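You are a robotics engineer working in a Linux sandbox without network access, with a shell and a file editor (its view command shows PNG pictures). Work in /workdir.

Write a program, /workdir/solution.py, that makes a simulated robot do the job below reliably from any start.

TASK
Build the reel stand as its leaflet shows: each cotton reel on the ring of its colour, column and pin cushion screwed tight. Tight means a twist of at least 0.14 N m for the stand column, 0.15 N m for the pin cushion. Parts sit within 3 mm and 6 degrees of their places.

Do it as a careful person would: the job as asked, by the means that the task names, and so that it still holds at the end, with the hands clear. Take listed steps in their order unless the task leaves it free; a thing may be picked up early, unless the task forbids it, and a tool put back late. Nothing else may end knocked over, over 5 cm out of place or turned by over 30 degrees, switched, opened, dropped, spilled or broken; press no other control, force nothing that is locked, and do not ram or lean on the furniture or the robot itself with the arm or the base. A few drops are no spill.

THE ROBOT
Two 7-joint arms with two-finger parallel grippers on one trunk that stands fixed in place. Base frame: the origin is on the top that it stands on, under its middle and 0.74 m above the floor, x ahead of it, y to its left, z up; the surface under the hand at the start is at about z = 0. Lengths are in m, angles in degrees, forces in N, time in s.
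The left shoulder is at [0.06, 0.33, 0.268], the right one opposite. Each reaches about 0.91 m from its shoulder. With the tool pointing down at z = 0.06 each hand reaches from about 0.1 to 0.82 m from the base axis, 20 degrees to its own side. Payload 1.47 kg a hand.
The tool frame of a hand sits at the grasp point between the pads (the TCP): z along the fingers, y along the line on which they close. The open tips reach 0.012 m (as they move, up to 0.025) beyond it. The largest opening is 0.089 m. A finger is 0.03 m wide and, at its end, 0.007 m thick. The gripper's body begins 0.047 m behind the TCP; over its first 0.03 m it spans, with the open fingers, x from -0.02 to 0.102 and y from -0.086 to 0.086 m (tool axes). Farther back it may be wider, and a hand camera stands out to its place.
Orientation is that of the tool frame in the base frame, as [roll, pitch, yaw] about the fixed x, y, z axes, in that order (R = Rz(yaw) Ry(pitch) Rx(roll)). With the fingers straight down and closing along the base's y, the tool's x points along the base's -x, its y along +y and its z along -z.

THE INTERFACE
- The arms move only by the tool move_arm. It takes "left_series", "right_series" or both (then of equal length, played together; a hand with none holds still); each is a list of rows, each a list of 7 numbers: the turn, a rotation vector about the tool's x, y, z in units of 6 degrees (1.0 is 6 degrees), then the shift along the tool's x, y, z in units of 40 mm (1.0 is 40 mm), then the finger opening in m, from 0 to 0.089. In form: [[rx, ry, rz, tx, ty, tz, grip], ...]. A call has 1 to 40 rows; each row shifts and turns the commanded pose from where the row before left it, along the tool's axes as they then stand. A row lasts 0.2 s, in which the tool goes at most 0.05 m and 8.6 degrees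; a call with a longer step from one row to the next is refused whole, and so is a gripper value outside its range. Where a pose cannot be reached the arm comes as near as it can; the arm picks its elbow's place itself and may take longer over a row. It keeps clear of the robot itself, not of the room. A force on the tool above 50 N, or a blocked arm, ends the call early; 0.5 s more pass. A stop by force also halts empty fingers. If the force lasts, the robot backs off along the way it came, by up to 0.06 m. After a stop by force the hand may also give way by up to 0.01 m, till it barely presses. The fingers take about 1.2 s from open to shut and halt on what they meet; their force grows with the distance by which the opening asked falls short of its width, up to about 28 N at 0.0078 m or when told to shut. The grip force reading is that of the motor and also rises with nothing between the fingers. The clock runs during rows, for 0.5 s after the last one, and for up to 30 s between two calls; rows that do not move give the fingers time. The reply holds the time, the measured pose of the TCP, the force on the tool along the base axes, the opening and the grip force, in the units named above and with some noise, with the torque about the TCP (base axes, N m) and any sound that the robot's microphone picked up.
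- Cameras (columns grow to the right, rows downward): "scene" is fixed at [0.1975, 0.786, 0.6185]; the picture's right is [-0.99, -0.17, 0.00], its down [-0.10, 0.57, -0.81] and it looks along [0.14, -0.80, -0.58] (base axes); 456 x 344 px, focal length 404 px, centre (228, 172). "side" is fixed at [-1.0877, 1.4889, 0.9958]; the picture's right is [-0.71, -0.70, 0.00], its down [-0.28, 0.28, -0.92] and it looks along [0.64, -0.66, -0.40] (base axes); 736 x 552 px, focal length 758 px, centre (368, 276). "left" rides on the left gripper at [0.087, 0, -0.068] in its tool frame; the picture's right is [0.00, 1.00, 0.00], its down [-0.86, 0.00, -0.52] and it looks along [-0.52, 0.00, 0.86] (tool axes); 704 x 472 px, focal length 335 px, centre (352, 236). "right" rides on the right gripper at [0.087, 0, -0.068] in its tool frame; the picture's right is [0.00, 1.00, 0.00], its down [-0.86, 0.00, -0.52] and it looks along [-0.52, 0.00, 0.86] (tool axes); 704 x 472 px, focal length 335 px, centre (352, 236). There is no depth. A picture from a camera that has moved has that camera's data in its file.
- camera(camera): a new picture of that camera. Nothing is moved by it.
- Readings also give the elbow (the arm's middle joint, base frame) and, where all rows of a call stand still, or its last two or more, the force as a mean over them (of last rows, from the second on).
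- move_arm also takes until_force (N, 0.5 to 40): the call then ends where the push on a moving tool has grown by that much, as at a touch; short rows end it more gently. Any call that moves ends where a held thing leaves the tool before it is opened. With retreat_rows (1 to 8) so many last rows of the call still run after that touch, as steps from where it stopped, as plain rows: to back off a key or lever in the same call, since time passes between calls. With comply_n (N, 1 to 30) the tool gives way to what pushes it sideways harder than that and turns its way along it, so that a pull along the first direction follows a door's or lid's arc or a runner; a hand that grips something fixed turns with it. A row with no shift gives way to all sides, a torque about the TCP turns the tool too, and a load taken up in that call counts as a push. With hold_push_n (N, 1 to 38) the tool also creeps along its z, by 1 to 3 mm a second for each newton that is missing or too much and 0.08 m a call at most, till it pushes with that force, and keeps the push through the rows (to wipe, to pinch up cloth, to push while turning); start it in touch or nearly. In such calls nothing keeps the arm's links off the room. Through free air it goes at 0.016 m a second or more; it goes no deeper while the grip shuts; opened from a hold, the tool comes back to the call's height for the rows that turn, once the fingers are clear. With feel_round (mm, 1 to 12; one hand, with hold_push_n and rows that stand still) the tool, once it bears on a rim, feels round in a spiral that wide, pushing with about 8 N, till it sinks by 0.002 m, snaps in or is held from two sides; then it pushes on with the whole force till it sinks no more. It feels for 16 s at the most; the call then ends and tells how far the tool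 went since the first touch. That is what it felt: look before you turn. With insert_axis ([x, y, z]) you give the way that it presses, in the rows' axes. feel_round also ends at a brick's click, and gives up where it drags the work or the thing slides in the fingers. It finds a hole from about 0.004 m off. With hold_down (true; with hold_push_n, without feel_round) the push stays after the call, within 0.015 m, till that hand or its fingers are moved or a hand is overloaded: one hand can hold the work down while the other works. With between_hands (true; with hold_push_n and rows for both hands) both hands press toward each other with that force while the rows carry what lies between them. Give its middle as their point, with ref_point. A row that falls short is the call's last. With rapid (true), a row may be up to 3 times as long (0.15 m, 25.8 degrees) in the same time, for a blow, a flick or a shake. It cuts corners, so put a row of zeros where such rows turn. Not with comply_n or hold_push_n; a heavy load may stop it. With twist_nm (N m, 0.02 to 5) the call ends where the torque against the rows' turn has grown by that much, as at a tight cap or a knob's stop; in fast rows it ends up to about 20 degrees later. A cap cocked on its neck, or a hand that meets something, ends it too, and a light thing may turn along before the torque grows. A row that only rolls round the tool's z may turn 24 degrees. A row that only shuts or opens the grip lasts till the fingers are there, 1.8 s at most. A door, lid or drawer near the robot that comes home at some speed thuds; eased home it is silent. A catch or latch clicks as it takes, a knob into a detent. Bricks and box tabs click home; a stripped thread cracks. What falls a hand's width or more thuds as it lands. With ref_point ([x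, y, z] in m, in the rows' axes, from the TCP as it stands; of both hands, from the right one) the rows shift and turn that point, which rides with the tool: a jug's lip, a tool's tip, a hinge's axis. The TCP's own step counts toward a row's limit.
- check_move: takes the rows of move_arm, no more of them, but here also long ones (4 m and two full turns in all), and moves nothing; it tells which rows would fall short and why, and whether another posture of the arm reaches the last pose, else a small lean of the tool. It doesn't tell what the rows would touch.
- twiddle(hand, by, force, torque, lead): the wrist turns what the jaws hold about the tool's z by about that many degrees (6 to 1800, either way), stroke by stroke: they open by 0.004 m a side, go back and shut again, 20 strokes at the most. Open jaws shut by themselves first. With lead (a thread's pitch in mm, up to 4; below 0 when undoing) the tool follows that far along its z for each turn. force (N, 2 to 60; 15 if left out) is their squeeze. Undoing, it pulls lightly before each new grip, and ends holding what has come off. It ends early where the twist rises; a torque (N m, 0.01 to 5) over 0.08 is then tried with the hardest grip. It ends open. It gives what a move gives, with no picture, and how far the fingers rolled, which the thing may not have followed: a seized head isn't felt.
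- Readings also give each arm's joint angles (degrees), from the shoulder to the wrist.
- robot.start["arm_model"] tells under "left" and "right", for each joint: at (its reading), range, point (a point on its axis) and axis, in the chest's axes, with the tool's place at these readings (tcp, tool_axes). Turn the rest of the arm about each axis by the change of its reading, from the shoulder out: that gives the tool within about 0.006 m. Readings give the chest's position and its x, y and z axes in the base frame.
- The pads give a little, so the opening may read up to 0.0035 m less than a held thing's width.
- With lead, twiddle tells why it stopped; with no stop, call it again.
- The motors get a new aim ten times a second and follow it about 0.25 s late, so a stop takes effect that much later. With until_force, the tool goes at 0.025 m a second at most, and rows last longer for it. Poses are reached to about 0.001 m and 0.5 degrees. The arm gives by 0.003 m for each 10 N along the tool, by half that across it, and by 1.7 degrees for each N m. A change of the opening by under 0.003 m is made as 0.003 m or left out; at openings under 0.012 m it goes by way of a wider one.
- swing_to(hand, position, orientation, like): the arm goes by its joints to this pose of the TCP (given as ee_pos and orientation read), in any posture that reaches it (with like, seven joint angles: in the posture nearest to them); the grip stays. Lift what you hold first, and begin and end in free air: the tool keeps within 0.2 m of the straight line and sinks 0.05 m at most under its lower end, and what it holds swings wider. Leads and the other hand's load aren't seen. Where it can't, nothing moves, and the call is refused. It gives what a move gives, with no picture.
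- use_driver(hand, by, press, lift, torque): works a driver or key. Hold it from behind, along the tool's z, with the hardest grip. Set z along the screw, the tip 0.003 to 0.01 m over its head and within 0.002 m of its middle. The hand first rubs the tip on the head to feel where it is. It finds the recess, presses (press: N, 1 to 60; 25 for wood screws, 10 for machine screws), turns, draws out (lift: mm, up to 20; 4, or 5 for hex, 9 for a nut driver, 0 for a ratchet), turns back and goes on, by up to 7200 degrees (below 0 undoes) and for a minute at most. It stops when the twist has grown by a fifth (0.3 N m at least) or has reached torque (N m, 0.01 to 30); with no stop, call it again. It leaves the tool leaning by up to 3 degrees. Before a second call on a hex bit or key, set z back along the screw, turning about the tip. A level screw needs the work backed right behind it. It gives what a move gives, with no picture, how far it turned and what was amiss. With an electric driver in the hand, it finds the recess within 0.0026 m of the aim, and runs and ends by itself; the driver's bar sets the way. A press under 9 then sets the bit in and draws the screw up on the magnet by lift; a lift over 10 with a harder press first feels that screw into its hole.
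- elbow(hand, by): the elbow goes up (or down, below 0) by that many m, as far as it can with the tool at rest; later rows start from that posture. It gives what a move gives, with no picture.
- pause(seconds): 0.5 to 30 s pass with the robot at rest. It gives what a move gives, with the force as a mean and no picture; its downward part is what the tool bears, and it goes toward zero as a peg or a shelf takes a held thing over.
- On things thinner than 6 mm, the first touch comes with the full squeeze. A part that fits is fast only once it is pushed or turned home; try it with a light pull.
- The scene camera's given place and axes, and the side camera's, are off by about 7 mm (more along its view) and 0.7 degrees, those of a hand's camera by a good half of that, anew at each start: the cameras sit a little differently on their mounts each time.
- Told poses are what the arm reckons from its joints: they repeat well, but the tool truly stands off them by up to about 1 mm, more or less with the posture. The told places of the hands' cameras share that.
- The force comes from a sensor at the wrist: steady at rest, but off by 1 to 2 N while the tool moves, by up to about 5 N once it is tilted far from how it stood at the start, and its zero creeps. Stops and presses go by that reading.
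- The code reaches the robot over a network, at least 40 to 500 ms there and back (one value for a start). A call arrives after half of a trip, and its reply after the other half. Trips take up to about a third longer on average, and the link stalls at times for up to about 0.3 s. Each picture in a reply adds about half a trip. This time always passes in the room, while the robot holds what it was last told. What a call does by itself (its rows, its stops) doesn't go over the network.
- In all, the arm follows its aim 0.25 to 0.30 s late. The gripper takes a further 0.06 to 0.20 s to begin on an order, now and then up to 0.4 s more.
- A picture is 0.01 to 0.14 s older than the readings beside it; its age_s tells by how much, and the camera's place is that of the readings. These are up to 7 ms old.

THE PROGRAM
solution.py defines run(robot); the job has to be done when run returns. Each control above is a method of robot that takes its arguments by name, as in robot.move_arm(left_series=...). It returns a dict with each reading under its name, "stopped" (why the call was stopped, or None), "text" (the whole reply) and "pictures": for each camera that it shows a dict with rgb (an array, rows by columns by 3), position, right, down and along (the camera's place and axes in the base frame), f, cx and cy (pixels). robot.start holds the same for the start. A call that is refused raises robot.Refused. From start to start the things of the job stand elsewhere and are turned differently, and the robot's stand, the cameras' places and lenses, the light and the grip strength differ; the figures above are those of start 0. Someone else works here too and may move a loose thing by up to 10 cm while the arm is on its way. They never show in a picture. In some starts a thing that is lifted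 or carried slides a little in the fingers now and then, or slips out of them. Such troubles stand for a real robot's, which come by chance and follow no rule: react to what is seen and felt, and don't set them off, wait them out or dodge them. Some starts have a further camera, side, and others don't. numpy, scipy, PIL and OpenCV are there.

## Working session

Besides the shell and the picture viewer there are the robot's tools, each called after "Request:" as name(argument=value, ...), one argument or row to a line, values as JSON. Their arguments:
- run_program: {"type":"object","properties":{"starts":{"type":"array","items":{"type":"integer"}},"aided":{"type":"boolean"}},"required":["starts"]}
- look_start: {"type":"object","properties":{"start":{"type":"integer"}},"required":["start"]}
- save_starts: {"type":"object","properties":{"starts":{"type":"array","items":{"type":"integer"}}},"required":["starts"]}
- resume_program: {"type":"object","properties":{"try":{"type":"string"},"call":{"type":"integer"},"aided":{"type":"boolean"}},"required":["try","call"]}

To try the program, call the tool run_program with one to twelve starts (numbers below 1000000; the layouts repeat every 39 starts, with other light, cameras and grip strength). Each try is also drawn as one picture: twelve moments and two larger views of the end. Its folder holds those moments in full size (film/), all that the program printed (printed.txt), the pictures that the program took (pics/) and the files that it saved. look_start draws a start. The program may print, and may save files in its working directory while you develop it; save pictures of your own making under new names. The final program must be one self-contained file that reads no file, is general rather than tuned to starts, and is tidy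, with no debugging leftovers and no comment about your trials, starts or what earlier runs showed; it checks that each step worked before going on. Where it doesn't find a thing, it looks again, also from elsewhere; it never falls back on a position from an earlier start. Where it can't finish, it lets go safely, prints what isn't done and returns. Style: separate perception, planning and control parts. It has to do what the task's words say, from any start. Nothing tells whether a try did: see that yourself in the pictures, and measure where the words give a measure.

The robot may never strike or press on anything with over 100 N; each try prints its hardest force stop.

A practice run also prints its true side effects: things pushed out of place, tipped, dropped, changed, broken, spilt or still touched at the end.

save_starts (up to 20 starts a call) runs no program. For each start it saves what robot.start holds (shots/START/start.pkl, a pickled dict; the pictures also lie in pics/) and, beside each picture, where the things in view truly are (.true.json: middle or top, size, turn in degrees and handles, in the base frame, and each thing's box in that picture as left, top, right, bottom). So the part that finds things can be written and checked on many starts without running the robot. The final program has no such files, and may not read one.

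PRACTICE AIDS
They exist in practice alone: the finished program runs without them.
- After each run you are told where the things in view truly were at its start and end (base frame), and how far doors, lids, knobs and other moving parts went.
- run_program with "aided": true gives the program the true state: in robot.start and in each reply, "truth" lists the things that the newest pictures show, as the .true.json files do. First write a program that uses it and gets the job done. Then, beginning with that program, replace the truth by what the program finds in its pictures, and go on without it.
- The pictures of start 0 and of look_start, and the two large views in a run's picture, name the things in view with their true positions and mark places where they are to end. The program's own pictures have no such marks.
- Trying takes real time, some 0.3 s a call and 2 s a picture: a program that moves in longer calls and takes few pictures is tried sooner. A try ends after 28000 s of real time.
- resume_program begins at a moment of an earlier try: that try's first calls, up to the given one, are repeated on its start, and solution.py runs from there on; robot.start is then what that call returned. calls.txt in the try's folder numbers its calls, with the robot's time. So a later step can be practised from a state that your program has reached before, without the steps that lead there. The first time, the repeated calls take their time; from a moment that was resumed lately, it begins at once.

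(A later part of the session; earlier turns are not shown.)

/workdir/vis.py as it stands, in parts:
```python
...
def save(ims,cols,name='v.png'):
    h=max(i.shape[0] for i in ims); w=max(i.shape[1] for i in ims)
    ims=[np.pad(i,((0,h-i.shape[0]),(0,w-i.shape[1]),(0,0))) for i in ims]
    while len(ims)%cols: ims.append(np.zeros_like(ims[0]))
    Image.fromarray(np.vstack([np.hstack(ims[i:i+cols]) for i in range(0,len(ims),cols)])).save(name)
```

View /workdir/sheet2.png

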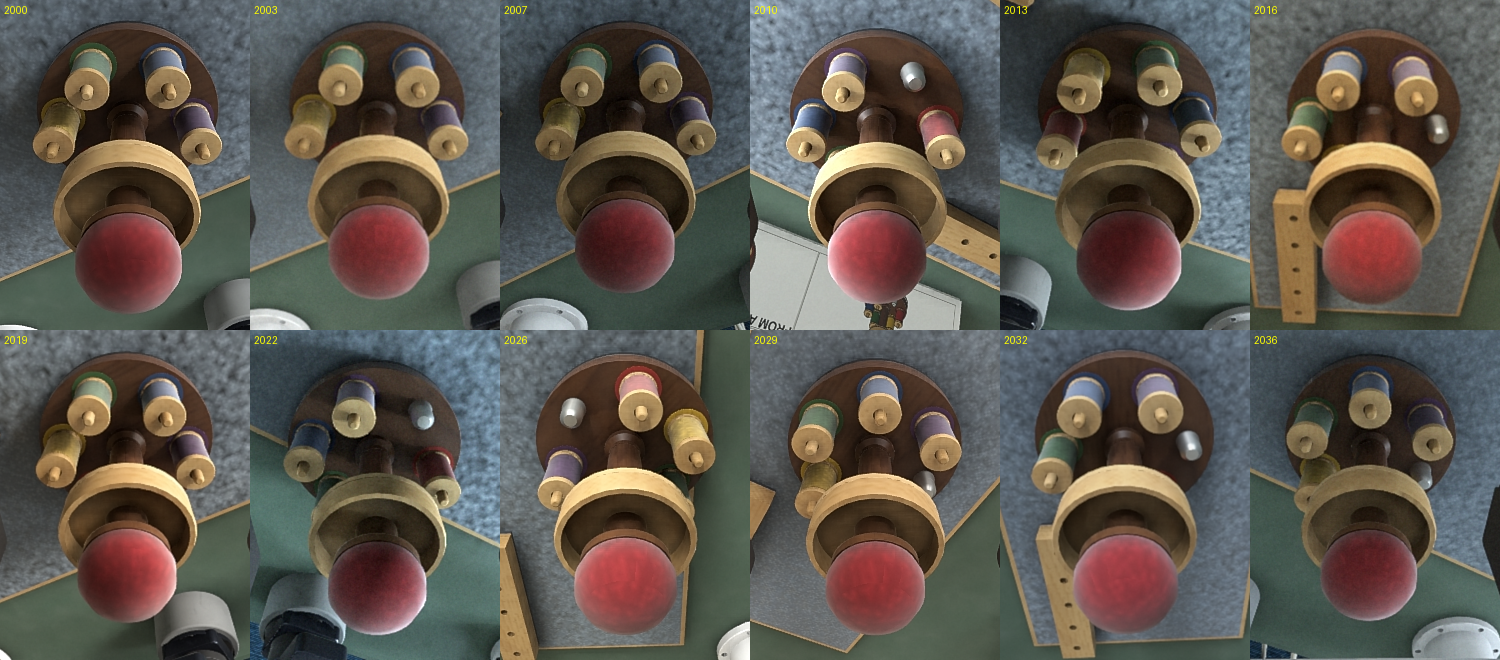

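```bash
cd /workdir && md5sum solution.py
```

```text
39411192a91a634f7055901e4f236444  solution.py
```

Request:
run_program(
  starts=[3900,3903,3906,3912,3915,3917,3919,3923,3928,3929,3936,3938],
)

```text
start 3900: the program ran to its end; ended at 1350 s after 554 calls; force stops 0; side effects: none; picture: runs/031_start3900/film.png
truly, at the start (base frame, m): round stand foot middle [0.192, 0.036, 0.029], turned -122.0 degrees; reel pin middle [0.428, 0.321, 0.049], turned -93.0 degrees; cotton reel middle [0.368, -0.094, 0.031], turned -12.0 degrees; reel pin middle [0.426, 0.281, 0.049], turned -93.0 degrees; cotton reel middle [0.199, -0.108, 0.031], turned 37.0 degrees; reel pin middle [0.424, 0.241, 0.049], turned -93.0 degrees; cotton reel middle [0.308, -0.234, 0.031], turned -6.0 degrees; reel pin middle [0.422, 0.201, 0.049], turned -93.0 degrees; cotton reel middle [0.439, 0.019, 0.031], turned -86.0 degrees; reel pin middle [0.42, 0.161, 0.049], turned -93.0 degrees; cotton reel middle [0.385, -0.35, 0.022], turned -122.0 degrees; steel thimble middle [0.285, -0.187, 0.02], turned 13.0 degrees; button dish middle [0.204, 0.234, 0.018], turned 98.0 degrees; stand column middle [0.337, 0.333, 0.025], turned -139.0 degrees; pin cushion middle [0.388, -0.26, 0.038], turned 167.0 degrees; reel stand leaflet middle [0.61, -0.02, 0.133], turned -90.0 degrees
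truly, at the end (base frame, m): round stand foot middle [0.238, 0.03, 0.03], turned -123.0 degrees; reel pin middle [0.19, 0.006, 0.053], turned -108.0 degrees; cotton reel middle [0.241, 0.083, 0.057], turned 3.0 degrees; reel pin middle [0.235, -0.024, 0.053], turned -168.0 degrees; cotton reel middle [0.286, 0.055, 0.057], turned -107.0 degrees; reel pin middle [0.283, 0.001, 0.053], turned -93.0 degrees; cotton reel middle [0.283, 0.001, 0.057], turned 48.0 degrees; reel pin middle [0.286, 0.055, 0.053], turned -94.0 degrees; cotton reel middle [0.234, -0.023, 0.057], turned -145.0 degrees; reel pin middle [0.241, 0.084, 0.053], turned -108.0 degrees; cotton reel middle [0.19, 0.006, 0.057], turned 180.0 degrees; steel thimble middle [0.192, 0.059, 0.046], turned -76.0 degrees; button dish middle [0.237, 0.03, 0.137], turned 99.0 degrees; stand column middle [0.238, 0.03, 0.09], turned -156.0 degrees; pin cushion middle [0.238, 0.03, 0.161], turned 128.0 degrees
The reel stand is built.

start 3903: the program ran to its end; ended at 1357 s after 615 calls; force stops 0; side effects: none; picture: runs/031_start3903/film.png
truly, at the start (base frame, m): round stand foot middle [0.339, -0.075, 0.03], turned -90.0 degrees; reel pin middle [0.412, 0.211, 0.049], turned -90.0 degrees; cotton reel middle [0.358, -0.209, 0.031], turned -108.0 degrees; reel pin middle [0.412, 0.171, 0.049], turned -90.0 degrees; cotton reel middle [0.268, 0.093, 0.031], turned -61.0 degrees; reel pin middle [0.413, 0.131, 0.049], turned -90.0 degrees; cotton reel middle [0.374, -0.377, 0.031], turned -158.0 degrees; reel pin middle [0.413, 0.091, 0.049], turned -90.0 degrees; cotton reel middle [0.254, -0.338, 0.031], turned -28.0 degrees; reel pin middle [0.413, 0.051, 0.049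], turned -90.0 degrees; cotton reel middle [0.268, -0.426, 0.014], turned 5.0 degrees; steel thimble middle [0.467, -0.16, 0.02], turned 119.0 degrees; button dish middle [0.194, 0.229, 0.018], turned -84.0 degrees; stand column middle [0.464, 0.046, 0.025], turned -164.0 degrees; pin cushion middle [0.097, -0.144, 0.028], turned -98.0 degrees; reel stand leaflet middle [0.609, -0.122, 0.133], turned -91.0 degrees
truly, at the end (base frame, m): round stand foot middle [0.339, -0.074, 0.03], turned -90.0 degrees; reel pin middle [0.312, -0.121, 0.053], turned -164.0 degrees; cotton reel middle [0.312, -0.029, 0.057], turned -3.0 degrees; reel pin middle [0.366, -0.121, 0.053], turned -89.0 degrees; cotton reel middle [0.364, -0.028, 0.057], turned -76.0 degrees; reel pin middle [0.393, -0.074, 0.053], turned -180.0 degrees; cotton reel middle [0.393, -0.073, 0.057], turned -144.0 degrees; reel pin middle [0.365, -0.028, 0.053], turned -75.0 degrees; cotton reel middle [0.366, -0.12, 0.057], turned -149.0 degrees; reel pin middle [0.312, -0.028, 0.053], turned -59.0 degrees; cotton reel middle [0.312, -0.12, 0.057], turned -106.0 degrees; steel thimble middle [0.284, -0.074, 0.046], turned 29.0 degrees; button dish middle [0.34, -0.075, 0.137], turned -83.0 degrees; stand column middle [0.339, -0.074, 0.09], turned 167.0 degrees; pin cushion middle [0.339, -0.074, 0.161], turned 79.0 degrees
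The reel stand is built.

start 3906: the program ran to its end; ended at 1687 s after 635 calls; force stops 0; side effects: none; picture: runs/031_start3906/film.png
truly, at the start (base frame, m): round stand foot middle [0.335, -0.018, 0.03], turned -88.0 degrees; reel pin middle [0.402, 0.269, 0.049], turned -88.0 degrees; cotton reel middle [0.169, -0.078, 0.014], turned -91.0 degrees; reel pin middle [0.403, 0.229, 0.049], turned -88.0 degrees; cotton reel middle [0.328, -0.18, 0.031], turned 103.0 degrees; reel pin middle [0.404, 0.189, 0.049], turned -88.0 degrees; cotton reel middle [0.266, -0.378, 0.022], turned 101.0 degrees; reel pin middle [0.406, 0.149, 0.049], turned -88.0 degrees; cotton reel middle [0.265, -0.138, 0.031], turned -15.0 degrees; reel pin middle [0.407, 0.109, 0.049], turned -88.0 degrees; cotton reel middle [0.497, 0.058, 0.023], turned -143.0 degrees; steel thimble middle [0.172, -0.148, 0.011], turned 75.0 degrees; button dish middle [0.189, 0.285, 0.019], turned 167.0 degrees; stand column middle [0.46, 0.344, 0.016], turned 31.0 degrees; pin cushion middle [0.186, -0.328, 0.029], turned -112.0 degrees; reel stand leaflet middle [0.613, -0.036, 0.133], turned -89.0 degrees
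truly, at the end (base frame, m): round stand foot middle [0.336, -0.018, 0.03], turned -88.0 degrees; reel pin middle [0.31, -0.066, 0.053], turned 2.0 degrees; cotton reel middle [0.308, 0.027, 0.057], turned 52.0 degrees; reel pin middle [0.364, -0.064, 0.053], turned -43.0 degrees; cotton reel middle [0.361, 0.03, 0.057], turned 87.0 degrees; reel pin middle [0.39, -0.017, 0.053], turned -103.0 degrees; cotton reel middle [0.39, -0.016, 0.057], turned -93.0 degrees; reel pin middle [0.361, 0.03, 0.053], turned -88.0 degrees; cotton reel middle [0.364, -0.064, 0.057], turned -120.0 degrees; reel pin middle [0.308, 0.028, 0.053], turned -14.0 degrees; cotton reel middle [0.31, -0.065, 0.057], turned -65.0 degrees; steel thimble middle [0.281, -0.02, 0.046], turned -25.0 degrees; button dish middle [0.336, -0.018, 0.137], turned 166.0 degrees; stand column middle [0.336, -0.018, 0.09], turned -18.0 degrees; pin cushion middle [0.336, -0.018, 0.161], turned -140.0 degrees
The reel stand is built.

start 3912: the program ran to its end; ended at 1591 s after 749 calls; force stops 0; side effects: none; picture: runs/031_start3912/film.png
truly, at the start (base frame, m): round stand foot middle [0.296, -0.047, 0.03], turned -87.0 degrees; reel pin middle [0.356, 0.241, 0.049], turned -87.0 degrees; cotton reel middle [0.473, -0.151, 0.014], turned -84.0 degrees; reel pin middle [0.358, 0.201, 0.049], turned -87.0 degrees; cotton reel middle [0.19, -0.209, 0.031], turned -126.0 degrees; reel pin middle [0.36, 0.161, 0.049], turned -87.0 degrees; cotton reel middle [0.385, -0.151, 0.031], turned 156.0 degrees; reel pin middle [0.362, 0.121, 0.049], turned -87.0 degrees; cotton reel middle [0.333, -0.238, 0.031], turned -45.0 degrees; reel pin middle [0.364, 0.081, 0.049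], turned -87.0 degrees; cotton reel middle [0.181, -0.153, 0.031], turned 81.0 degrees; steel thimble middle [0.277, -0.209, 0.02], turned 85.0 degrees; button dish middle [0.186, 0.277, 0.017], turned 143.0 degrees; stand column middle [0.525, 0.219, 0.016], turned 176.0 degrees; pin cushion middle [0.195, -0.456, 0.028], turned -103.0 degrees; pin block middle [0.36, 0.161, 0.021], turned -87.0 degrees
truly, at the end (base frame, m): round stand foot middle [0.296, -0.047, 0.03], turned -87.0 degrees; reel pin middle [0.271, -0.095, 0.053], turned -176.0 degrees; cotton reel middle [0.266, -0.002, 0.057], turned -86.0 degrees; reel pin middle [0.325, -0.092, 0.053], turned -86.0 degrees; cotton reel middle [0.319, 0.0, 0.057], turned -154.0 degrees; reel pin middle [0.35, -0.044, 0.053], turned -87.0 degrees; cotton reel middle [0.35, -0.044, 0.057], turned 134.0 degrees; reel pin middle [0.32, 0.001, 0.053], turned -101.0 degrees; cotton reel middle [0.325, -0.092, 0.057], turned -149.0 degrees; reel pin middle [0.266, -0.002, 0.053], turned -162.0 degrees; cotton reel middle [0.271, -0.094, 0.057], turned -113.0 degrees; steel thimble middle [0.241, -0.05, 0.046], turned 147.0 degrees; button dish middle [0.295, -0.047, 0.137], turned 137.0 degrees; stand column middle [0.296, -0.047, 0.09], turned -179.0 degrees; pin cushion middle [0.296, -0.047, 0.161], turned -65.0 degrees
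Setback with the red reel: a swing ended early (stopped (right hand): the held thing left the tool; the commanded pose is now the measured one).
Setback with the thimble: a move ended early (stopped in row 5 (left hand): the held thing left the tool; the commanded pose is now the measured one).
The reel stand is built.

start 3915: the program ran to its end; ended at 1539 s after 620 calls; force stops 0; side effects: none; picture: runs/031_start3915/film.png
truly, at the start (base frame, m): round stand foot middle [0.342, -0.068, 0.03], turned -90.0 degrees; reel pin middle [0.414, 0.217, 0.049], turned -90.0 degrees; cotton reel middle [0.421, -0.386, 0.031], turned -23.0 degrees; reel pin middle [0.415, 0.177, 0.049], turned -90.0 degrees; cotton reel middle [0.458, -0.118, 0.031], turned 35.0 degrees; reel pin middle [0.415, 0.137, 0.049], turned -90.0 degrees; cotton reel middle [0.481, -0.211, 0.031], turned -97.0 degrees; reel pin middle [0.415, 0.097, 0.049], turned -90.0 degrees; cotton reel middle [0.508, -0.352, 0.014], turned -105.0 degrees; reel pin middle [0.416, 0.057, 0.049], turned -90.0 degrees; cotton reel middle [0.352, -0.369, 0.031], turned 52.0 degrees; steel thimble middle [0.364, -0.421, 0.011], turned -115.0 degrees; button dish middle [0.184, -0.157, 0.016], turned 91.0 degrees; stand column middle [0.116, 0.047, 0.016], turned 37.0 degrees; pin cushion middle [0.167, -0.376, 0.023], turned 131.0 degrees; pin block middle [0.415, 0.137, 0.021], turned -90.0 degrees
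truly, at the end (base frame, m): round stand foot middle [0.341, -0.068, 0.03], turned -89.0 degrees; reel pin middle [0.315, -0.114, 0.053], turned 31.0 degrees; cotton reel middle [0.314, -0.021, 0.057], turned 97.0 degrees; reel pin middle [0.369, -0.114, 0.053], turned -88.0 degrees; cotton reel middle [0.367, -0.02, 0.057], turned -99.0 degrees; reel pin middle [0.396, -0.067, 0.053], turned -59.0 degrees; cotton reel middle [0.395, -0.066, 0.057], turned 129.0 degrees; reel pin middle [0.368, -0.02, 0.053], turned 1.0 degrees; cotton reel middle [0.369, -0.113, 0.057], turned -106.0 degrees; reel pin middle [0.314, -0.021, 0.053], turned -180.0 degrees; cotton reel middle [0.315, -0.113, 0.057], turned 53.0 degrees; steel thimble middle [0.287, -0.068, 0.046], turned -54.0 degrees; button dish middle [0.342, -0.068, 0.137], turned 92.0 degrees; stand column middle [0.341, -0.068, 0.09], turned 57.0 degrees; pin cushion middle [0.341, -0.068, 0.161], turned 61.0 degrees
Setback with the blue reel: there is no free way for the arm.
The reel stand is built.

start 3917: the program ran to its end; ended at 1575 s after 641 calls; force stops 0; side effects: none; picture: runs/031_start3917/film.png
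truly, at the start (base frame, m): round stand foot middle [0.214, -0.008, 0.03], turned 2.0 degrees; reel pin middle [0.408, 0.25, 0.049], turned -88.0 degrees; cotton reel middle [0.246, -0.39, 0.014], turned 6.0 degrees; reel pin middle [0.409, 0.21, 0.049], turned -88.0 degrees; cotton reel middle [0.359, -0.341, 0.031], turned 47.0 degrees; reel pin middle [0.41, 0.17, 0.049], turned -88.0 degrees; cotton reel middle [0.164, -0.285, 0.014], turned 97.0 degrees; reel pin middle [0.411, 0.13, 0.049], turned -88.0 degrees; cotton reel middle [0.353, -0.196, 0.031], turned -179.0 degrees; reel pin middle [0.412, 0.09, 0.049], turned -88.0 degrees; cotton reel middle [0.207, -0.138, 0.031], turned 151.0 degrees; steel thimble middle [0.347, -0.138, 0.02], turned 91.0 degrees; button dish middle [0.298, 0.19, 0.019], turned -155.0 degrees; stand column middle [0.269, 0.304, 0.022], turned 13.0 degrees; pin cushion middle [0.466, -0.03, 0.038], turned -72.0 degrees; pin block middle [0.41, 0.17, 0.021], turned -88.0 degrees
truly, at the end (base frame, m): round stand foot middle [0.253, -0.01, 0.03], turned 2.0 degrees; reel pin middle [0.301, -0.035, 0.053], turned -88.0 degrees; cotton reel middle [0.208, -0.038, 0.057], turned -51.0 degrees; reel pin middle [0.299, 0.019, 0.053], turned -147.0 degrees; cotton reel middle [0.205, 0.016, 0.057], turned -87.0 degrees; reel pin middle [0.251, 0.044, 0.053], turned -13.0 degrees; cotton reel middle [0.251, 0.044, 0.057], turned -177.0 degrees; reel pin middle [0.205, 0.016, 0.053], turned -58.0 degrees; cotton reel middle [0.299, 0.019, 0.057], turned 164.0 degrees; reel pin middle [0.207, -0.038, 0.053], turned -178.0 degrees; cotton reel middle [0.3, -0.034, 0.057], turned 62.0 degrees; steel thimble middle [0.255, -0.064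, 0.046], turned -179.0 degrees; button dish middle [0.253, -0.009, 0.137], turned -153.0 degrees; stand column middle [0.253, -0.01, 0.09], turned 22.0 degrees; pin cushion middle [0.253, -0.01, 0.161], turned -86.0 degrees
The reel stand is built.

start 3919: the program ran to its end; ended at 1512 s after 679 calls; force stops 0; side effects: none; picture: runs/031_start3919/film.png
truly, at the start (base frame, m): round stand foot middle [0.2, -0.179, 0.03], turned -10.0 degrees; reel pin middle [0.371, 0.139, 0.049], turned -86.0 degrees; cotton reel middle [0.379, -0.181, 0.031], turned -124.0 degrees; reel pin middle [0.374, 0.099, 0.049], turned -86.0 degrees; cotton reel middle [0.163, -0.318, 0.014], turned -82.0 degrees; reel pin middle [0.377, 0.059, 0.049], turned -86.0 degrees; cotton reel middle [0.338, -0.256, 0.031], turned 174.0 degrees; reel pin middle [0.38, 0.019, 0.049], turned -86.0 degrees; cotton reel middle [0.317, -0.438, 0.031], turned -72.0 degrees; reel pin middle [0.384, -0.021, 0.049], turned -86.0 degrees; cotton reel middle [0.156, -0.422, 0.014], turned 83.0 degrees; steel thimble middle [0.268, -0.458, 0.02], turned -136.0 degrees; button dish middle [0.21, 0.173, 0.017], turned 115.0 degrees; stand column middle [0.53, 0.073, 0.016], turned -26.0 degrees; pin cushion middle [0.393, -0.464, 0.038], turned -179.0 degrees; reel stand leaflet middle [0.599, -0.182, 0.133], turned -91.0 degrees
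truly, at the end (base frame, m): round stand foot middle [0.232, -0.179, 0.03], turned -10.0 degrees; reel pin middle [0.274, -0.213, 0.053], turned -84.0 degrees; cotton reel middle [0.18, -0.198, 0.057], turned -64.0 degrees; reel pin middle [0.283, -0.16, 0.053], turned -40.0 degrees; cotton reel middle [0.191, -0.144, 0.057], turned -61.0 degrees; reel pin middle [0.241, -0.125, 0.053], turned -84.0 degrees; cotton reel middle [0.241, -0.126, 0.057], turned -170.0 degrees; reel pin middle [0.191, -0.144, 0.053], turned -144.0 degrees; cotton reel middle [0.283, -0.16, 0.057], turned -72.0 degrees; reel pin middle [0.181, -0.198, 0.053], turned 126.0 degrees; cotton reel middle [0.273, -0.212, 0.057], turned -4.0 degrees; steel thimble middle [0.224, -0.232, 0.046], turned -165.0 degrees; button dish middle [0.233, -0.178, 0.137], turned 157.0 degrees; stand column middle [0.232, -0.179, 0.09], turned -25.0 degrees; pin cushion middle [0.232, -0.179, 0.161], turned 155.0 degrees
Setback with the pin for the red ring: it is not where it was.
The reel stand is built.

start 3923: the program ran to its end; ended at 1392 s after 567 calls; force stops 0; side effects: none; picture: runs/031_start3923/film.png
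truly, at the start (base frame, m): round stand foot middle [0.247, -0.089, 0.03], turned -90.0 degrees; reel pin middle [0.395, 0.199, 0.049], turned -90.0 degrees; cotton reel middle [0.394, -0.042, 0.031], turned 164.0 degrees; reel pin middle [0.394, 0.159, 0.049], turned -90.0 degrees; cotton reel middle [0.369, -0.156, 0.031], turned -167.0 degrees; reel pin middle [0.394, 0.119, 0.049], turned -90.0 degrees; cotton reel middle [0.488, -0.146, 0.014], turned 90.0 degrees; reel pin middle [0.394, 0.079, 0.049], turned -90.0 degrees; cotton reel middle [0.2, -0.388, 0.031], turned -166.0 degrees; reel pin middle [0.394, 0.039, 0.049], turned -90.0 degrees; cotton reel middle [0.268, -0.276, 0.031], turned -34.0 degrees; steel thimble middle [0.324, -0.386, 0.02], turned -90.0 degrees; button dish middle [0.223, 0.092, 0.019], turned -32.0 degrees; stand column middle [0.484, 0.009, 0.02], turned -20.0 degrees; pin cushion middle [0.251, -0.466, 0.029], turned -106.0 degrees; pin block middle [0.394, 0.119, 0.021], turned -90.0 degrees
truly, at the end (base frame, m): round stand foot middle [0.247, -0.089, 0.03], turned -89.0 degrees; reel pin middle [0.221, -0.136, 0.053], turned -93.0 degrees; cotton reel middle [0.22, -0.043, 0.057], turned 90.0 degrees; reel pin middle [0.275, -0.135, 0.053], turned -164.0 degrees; cotton reel middle [0.273, -0.042, 0.057], turned -122.0 degrees; reel pin middle [0.301, -0.088, 0.053], turned -120.0 degrees; cotton reel middle [0.302, -0.088, 0.057], turned 58.0 degrees; reel pin middle [0.274, -0.042, 0.053], turned -121.0 degrees; cotton reel middle [0.275, -0.134, 0.057], turned 176.0 degrees; reel pin middle [0.22, -0.042, 0.053], turned -90.0 degrees; cotton reel middle [0.221, -0.137, 0.057], turned 176.0 degrees; steel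 thimble middle [0.193, -0.089, 0.046], turned -90.0 degrees; button dish middle [0.248, -0.088, 0.137], turned -30.0 degrees; stand column middle [0.247, -0.089, 0.09], turned 150.0 degrees; pin cushion middle [0.247, -0.089, 0.161], turned -113.0 degrees
Setback with the cushion: it is not where it was.
The reel stand is built.

start 3928: the program ran to its end; ended at 1726 s after 774 calls; force stops 0; side effects: none; picture: runs/031_start3928/film.png
truly, at the start (base frame, m): round stand foot middle [0.187, -0.133, 0.029], turned 147.0 degrees; reel pin middle [0.396, 0.176, 0.049], turned -87.0 degrees; cotton reel middle [0.213, -0.384, 0.031], turned 99.0 degrees; reel pin middle [0.398, 0.136, 0.049], turned -87.0 degrees; cotton reel middle [0.276, -0.478, 0.022], turned -155.0 degrees; reel pin middle [0.4, 0.096, 0.049], turned -87.0 degrees; cotton reel middle [0.316, -0.348, 0.031], turned -111.0 degrees; reel pin middle [0.402, 0.056, 0.049], turned -87.0 degrees; cotton reel middle [0.481, -0.324, 0.031], turned 95.0 degrees; reel pin middle [0.403, 0.016, 0.049], turned -87.0 degrees; cotton reel middle [0.445, -0.149, 0.031], turned -177.0 degrees; steel thimble middle [0.396, -0.34, 0.02], turned 67.0 degrees; button dish middle [0.257, 0.236, 0.015], turned 10.0 degrees; stand column middle [0.215, 0.147, 0.025], turned 39.0 degrees; pin cushion middle [0.444, -0.476, 0.029], turned -136.0 degrees; pin block middle [0.4, 0.096, 0.021], turned -87.0 degrees
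truly, at the end (base frame, m): round stand foot middle [0.217, -0.033, 0.03], turned 151.0 degrees; reel pin middle [0.19, 0.014, 0.053], turned -104.0 degrees; cotton reel middle [0.27, -0.031, 0.057], turned 128.0 degrees; reel pin middle [0.163, -0.033, 0.053], turned -75.0 degrees; cotton reel middle [0.245, -0.079, 0.057], turned -79.0 degrees; reel pin middle [0.191, -0.08, 0.053], turned 177.0 degrees; cotton reel middle [0.192, -0.081, 0.057], turned 144.0 degrees; reel pin middle [0.245, -0.079, 0.053], turned -87.0 degrees; cotton reel middle [0.164, -0.033, 0.057], turned 109.0 degrees; reel pin middle [0.271, -0.032, 0.053], turned 11.0 degrees; cotton reel middle [0.19, 0.015, 0.057], turned -162.0 degrees; steel thimble middle [0.243, 0.015, 0.046], turned 112.0 degrees; button dish middle [0.217, -0.032, 0.137], turned 5.0 degrees; stand column middle [0.217, -0.033, 0.09], turned -21.0 degrees; pin cushion middle [0.217, -0.033, 0.161], turned -174.0 degrees
Setback with the survey: the views of the foot do not agree.
Setback with the thimble: it was not found.
The reel stand is built.

start 3929: the program ran to its end; ended at 1487 s after 689 calls; force stops 0; side effects: none; picture: runs/031_start3929/film.png
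truly, at the start (base frame, m): round stand foot middle [0.192, -0.061, 0.029], turned -5.0 degrees; reel pin middle [0.427, 0.211, 0.049], turned -93.0 degrees; cotton reel middle [0.382, -0.099, 0.031], turned 82.0 degrees; reel pin middle [0.425, 0.171, 0.049], turned -93.0 degrees; cotton reel middle [0.431, -0.003, 0.031], turned 128.0 degrees; reel pin middle [0.423, 0.131, 0.049], turned -93.0 degrees; cotton reel middle [0.156, -0.295, 0.014], turned 97.0 degrees; reel pin middle [0.421, 0.091, 0.049], turned -93.0 degrees; cotton reel middle [0.464, -0.111, 0.031], turned 19.0 degrees; reel pin middle [0.419, 0.051, 0.049], turned -93.0 degrees; cotton reel middle [0.265, -0.383, 0.031], turned 178.0 degrees; steel thimble middle [0.431, -0.294, 0.02], turned 39.0 degrees; button dish middle [0.204, 0.226, 0.017], turned -8.0 degrees; stand column middle [0.354, 0.051, 0.025], turned 49.0 degrees; pin cushion middle [0.395, -0.355, 0.038], turned -163.0 degrees; pin block middle [0.423, 0.131, 0.021], turned -93.0 degrees
truly, at the end (base frame, m): round stand foot middle [0.235, -0.063, 0.03], turned -5.0 degrees; reel pin middle [0.279, -0.095, 0.053], turned 110.0 degrees; cotton reel middle [0.186, -0.086, 0.057], turned -173.0 degrees; reel pin middle [0.284, -0.041, 0.053], turned -109.0 degrees; cotton reel middle [0.191, -0.032, 0.057], turned 7.0 degrees; reel pin middle [0.24, -0.01, 0.053], turned -169.0 degrees; cotton reel middle [0.239, -0.009, 0.057], turned 11.0 degrees; reel pin middle [0.191, -0.032, 0.053], turned -49.0 degrees; cotton reel middle [0.284, -0.04, 0.057], turned 18.0 degrees; reel pin middle [0.186, -0.086, 0.053], turned -94.0 degrees; cotton reel middle [0.279, -0.095, 0.057], turned 75.0 degrees; steel thimble middle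 [0.23, -0.117, 0.046], turned 70.0 degrees; button dish middle [0.236, -0.063, 0.137], turned -11.0 degrees; stand column middle [0.235, -0.063, 0.09], turned -19.0 degrees; pin cushion middle [0.235, -0.063, 0.161], turned 176.0 degrees
Setback with the purple reel: a swing ended early (stopped (right hand): the held thing left the tool; the commanded pose is now the measured one).
Setback with the thimble: the fingers did not close on it as they should.
The reel stand is built.

start 3936: the program ran to its end; ended at 1232 s after 555 calls; force stops 0; side effects: none; picture: runs/031_start3936/film.png
truly, at the start (base frame, m): round stand foot middle [0.342, 0.015, 0.03], turned -92.0 degrees; reel pin middle [0.427, 0.297, 0.049], turned -92.0 degrees; cotton reel middle [0.385, -0.379, 0.022], turned -128.0 degrees; reel pin middle [0.426, 0.257, 0.049], turned -92.0 degrees; cotton reel middle [0.452, -0.041, 0.031], turned 16.0 degrees; reel pin middle [0.424, 0.217, 0.049], turned -92.0 degrees; cotton reel middle [0.304, -0.374, 0.022], turned 147.0 degrees; reel pin middle [0.423, 0.177, 0.049], turned -92.0 degrees; cotton reel middle [0.47, -0.175, 0.031], turned 149.0 degrees; reel pin middle [0.422, 0.137, 0.049], turned -92.0 degrees; cotton reel middle [0.459, 0.077, 0.031], turned 44.0 degrees; steel thimble middle [0.492, -0.11, 0.01], turned 95.0 degrees; button dish middle [0.2, 0.256, 0.017], turned 100.0 degrees; stand column middle [0.353, 0.229, 0.025], turned -165.0 degrees; pin cushion middle [0.207, -0.046, 0.038], turned 121.0 degrees; pin block middle [0.424, 0.217, 0.021], turned -92.0 degrees
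truly, at the end (base frame, m): round stand foot middle [0.342, 0.015, 0.03], turned -92.0 degrees; reel pin middle [0.313, -0.031, 0.053], turned -33.0 degrees; cotton reel middle [0.318, 0.063, 0.057], turned -23.0 degrees; reel pin middle [0.368, -0.032, 0.053], turned -77.0 degrees; cotton reel middle [0.372, 0.06, 0.057], turned 31.0 degrees; reel pin middle [0.396, 0.013, 0.053], turned -63.0 degrees; cotton reel middle [0.396, 0.014, 0.057], turned 129.0 degrees; reel pin middle [0.371, 0.061, 0.053], turned -2.0 degrees; cotton reel middle [0.367, -0.032, 0.057], turned 44.0 degrees; reel pin middle [0.317, 0.063, 0.053], turned -137.0 degrees; cotton reel middle [0.314, -0.03, 0.057], turned 153.0 degrees; steel thimble middle [0.288, 0.018, 0.046], turned 107.0 degrees; button dish middle [0.343, 0.015, 0.137], turned 104.0 degrees; stand column middle [0.342, 0.015, 0.09], turned 143.0 degrees; pin cushion middle [0.342, 0.015, 0.161], turned 111.0 degrees
The reel stand is built.

start 3938: the program ran to its end; ended at 1401 s after 627 calls; force stops 0; side effects: none; picture: runs/031_start3938/film.png
truly, at the start (base frame, m): round stand foot middle [0.351, -0.002, 0.03], turned -90.0 degrees; reel pin middle [0.427, 0.283, 0.049], turned -90.0 degrees; cotton reel middle [0.311, -0.294, 0.031], turned 69.0 degrees; reel pin middle [0.427, 0.243, 0.049], turned -90.0 degrees; cotton reel middle [0.214, -0.061, 0.031], turned -127.0 degrees; reel pin middle [0.426, 0.203, 0.049], turned -90.0 degrees; cotton reel middle [0.174, -0.221, 0.014], turned 85.0 degrees; reel pin middle [0.426, 0.163, 0.049], turned -90.0 degrees; cotton reel middle [0.429, -0.132, 0.031], turned -44.0 degrees; reel pin middle [0.426, 0.123, 0.049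], turned -90.0 degrees; cotton reel middle [0.468, -0.01, 0.031], turned -130.0 degrees; steel thimble middle [0.319, -0.36, 0.011], turned -165.0 degrees; button dish middle [0.2, 0.233, 0.017], turned 42.0 degrees; stand column middle [0.484, 0.336, 0.02], turned -173.0 degrees; pin cushion middle [0.115, -0.159, 0.028], turned 88.0 degrees; pin block middle [0.426, 0.203, 0.021], turned -90.0 degrees
truly, at the end (base frame, m): round stand foot middle [0.351, -0.001, 0.03], turned -90.0 degrees; reel pin middle [0.323, -0.048, 0.053], turned -90.0 degrees; cotton reel middle [0.324, 0.045, 0.057], turned 115.0 degrees; reel pin middle [0.377, -0.048, 0.053], turned 120.0 degrees; cotton reel middle [0.378, 0.046, 0.057], turned 129.0 degrees; reel pin middle [0.405, -0.002, 0.053], turned -150.0 degrees; cotton reel middle [0.405, -0.001, 0.057], turned 150.0 degrees; reel pin middle [0.378, 0.045, 0.053], turned 30.0 degrees; cotton reel middle [0.378, -0.048, 0.057], turned -180.0 degrees; reel pin middle [0.324, 0.046, 0.053], turned -165.0 degrees; cotton reel middle [0.324, -0.047, 0.057], turned 140.0 degrees; steel thimble middle [0.296, -0.001, 0.046], turned -30.0 degrees; button dish middle [0.351, -0.001, 0.137], turned 36.0 degrees; stand column middle [0.351, -0.001, 0.09], turned -28.0 degrees; pin cushion middle [0.351, -0.001, 0.161], turned 67.0 degrees
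Setback with the green reel: there is no free way for the arm.
The reel stand is built.
```

```bash
cd /workdir && md5sum solution.py; cat > t_sheet3.py <<'E'
import sys,glob
from PIL import Image, ImageDraw
ds=sorted(glob.glob('runs/%s_start*'%sys.argv[1]))
sheet=Image.new('RGB',(8*210,3*330))
for i,d in enumerate(ds):
    ps=sorted(glob.glob(d+'/pics/*.png'),key=lambda p:int(p.split('/')[-1].split('_')[0]))
    for j,p in enumerate((ps[-3],ps[-1])):
        x,y=210*(2*(i%4)+j),330*(i//4)
        sheet.paste(Image.open(p).convert('RGB').crop((352-105,142,352+105,472)),(x,y))
        ImageDraw.Draw(sheet).text((x+4,y+4),d.split('start')[-1],fill=(255,255,0))
sheet.save('sheet2.png')
E
python3 t_sheet3.py 031; awk '{print $4}' runs/031_start3928/calls.txt | sed -n 1,200p | uniq -c | awk '{printf "%s×%s ",$2,$1}' | sed 's/pause×1 camera×1/L/g; s/swing_to×[0-9]* //g' | cut -c1-500; echo; grep -n move_arm runs/031_start3928/calls.txt | head -2; ls runs/031_start3928/film
```

```text
39411192a91a634f7055901e4f236444  solution.py
L L L L L L L L L L L L L L L L move_arm×1 L L L L L L L L L L L L L L L L L L L L L move_arm×9 L L L L L L L L L L L L L L move_arm×4 L move_arm×5 L L L move_arm×3 

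51:51 79.0 s move_arm
122:122 205.6 s move_arm
00_0s.png
01_44s.png
02_100s.png
03_144s.png
04_243s.png
05_336s.png
06_595s.png
07_833s.png
08_1028s.png
09_1202s.png
10_1480s.png
11_1726s.png
```

View /workdir/sheet2.png

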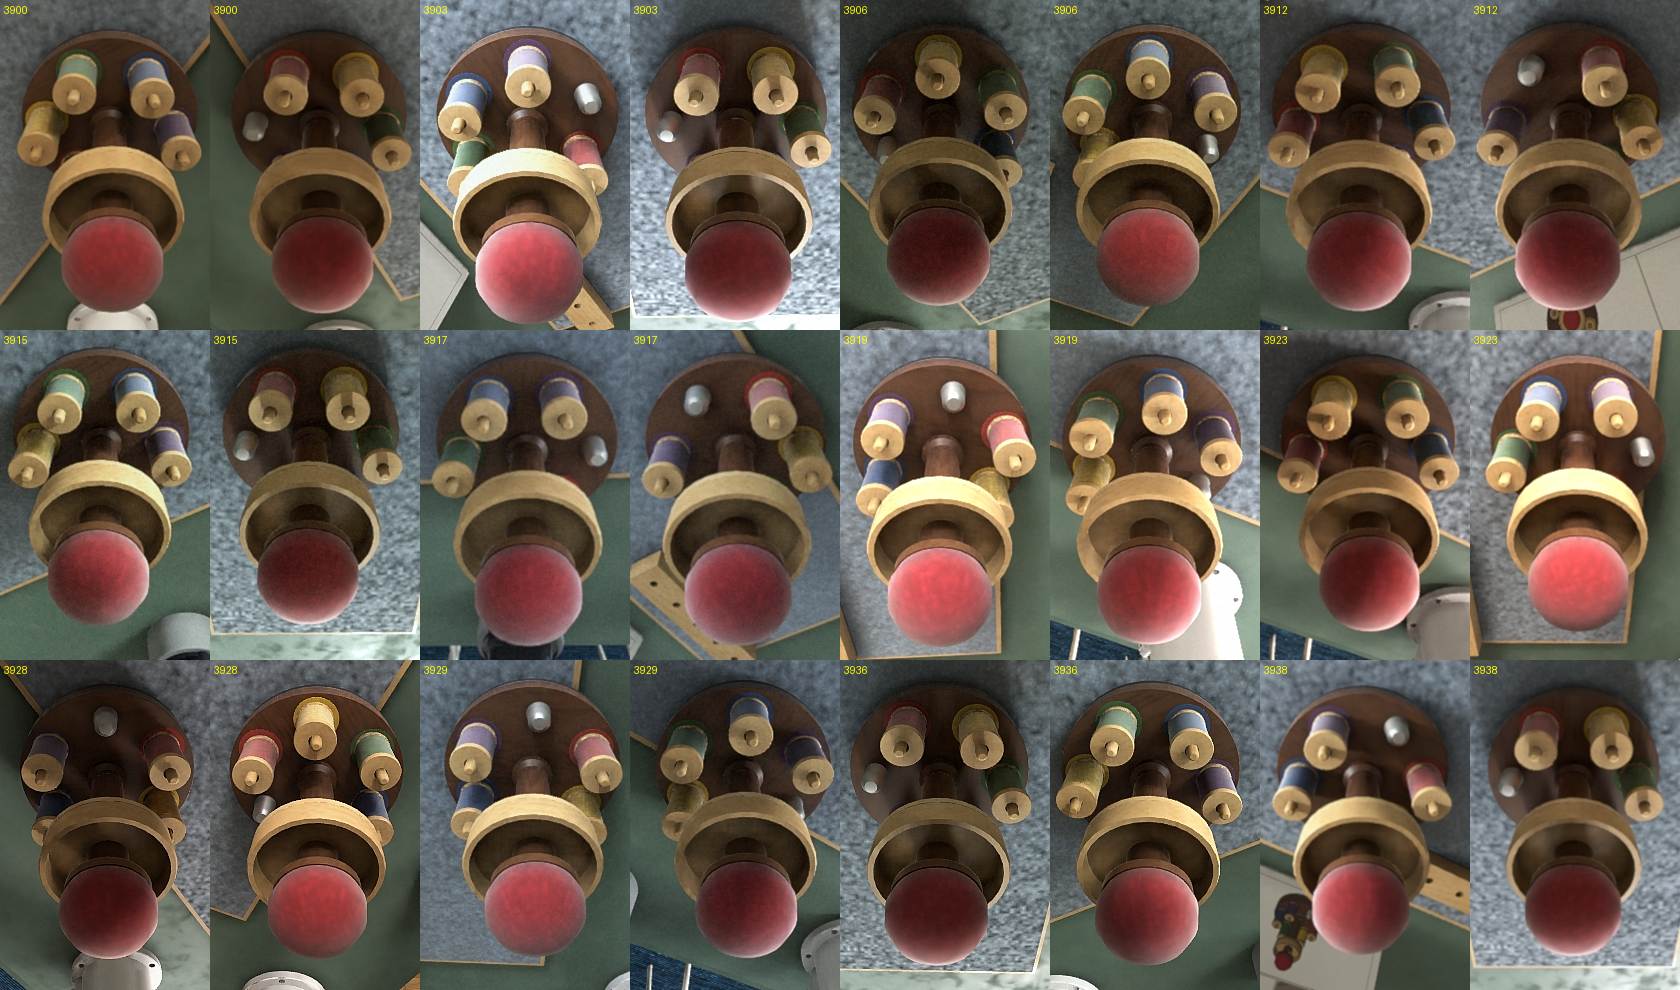

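View /workdir/runs/031_start3928/film.png

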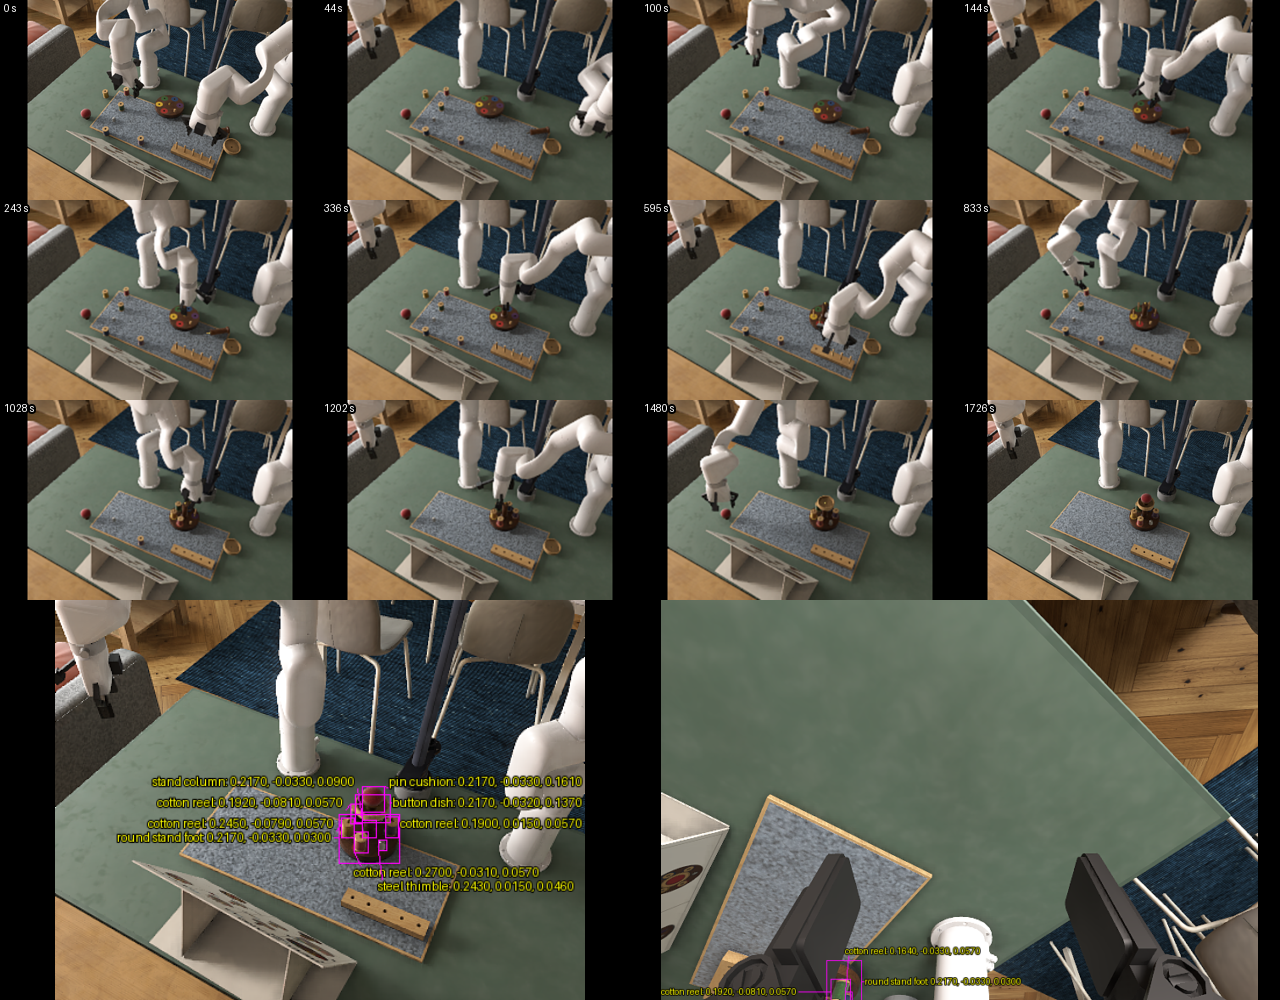

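```bash
cd /workdir && cmp solution.py runs/031_start3938/solution.py && cmp solution.py runs/030_start2000/solution.py && echo identical; grep -niE "trial run|start [0-9]|earlier run|debug|todo|truth|open\(|pickle|imwrite" solution.py; grep -n "print(" solution.py; cat runs/03[01]_start*/printed.txt | grep -c "left the tool"; grep -l "left the tool" runs/03[01]_start*/printed.txt | wc -l; cat runs/03[01]_start*/printed.txt | grep Setback | grep -v "left the tool" | sed 's/.*: //' | sort | uniq -c
```

```text
identical
2693:            print(f"Setback with {name}: {setback}.")
2765:                print(f"The {part.name} does not seem to be home.")
2785:    print("Not done: " + ", ".join(missing) + "." if missing else "The reel stand is built.")
9
5
      2 it is not where it was.
      1 it was not found.
      1 the fingers did not close on it as they should.
      1 the views of the foot do not agree.
      3 there is no free way for the arm.
```

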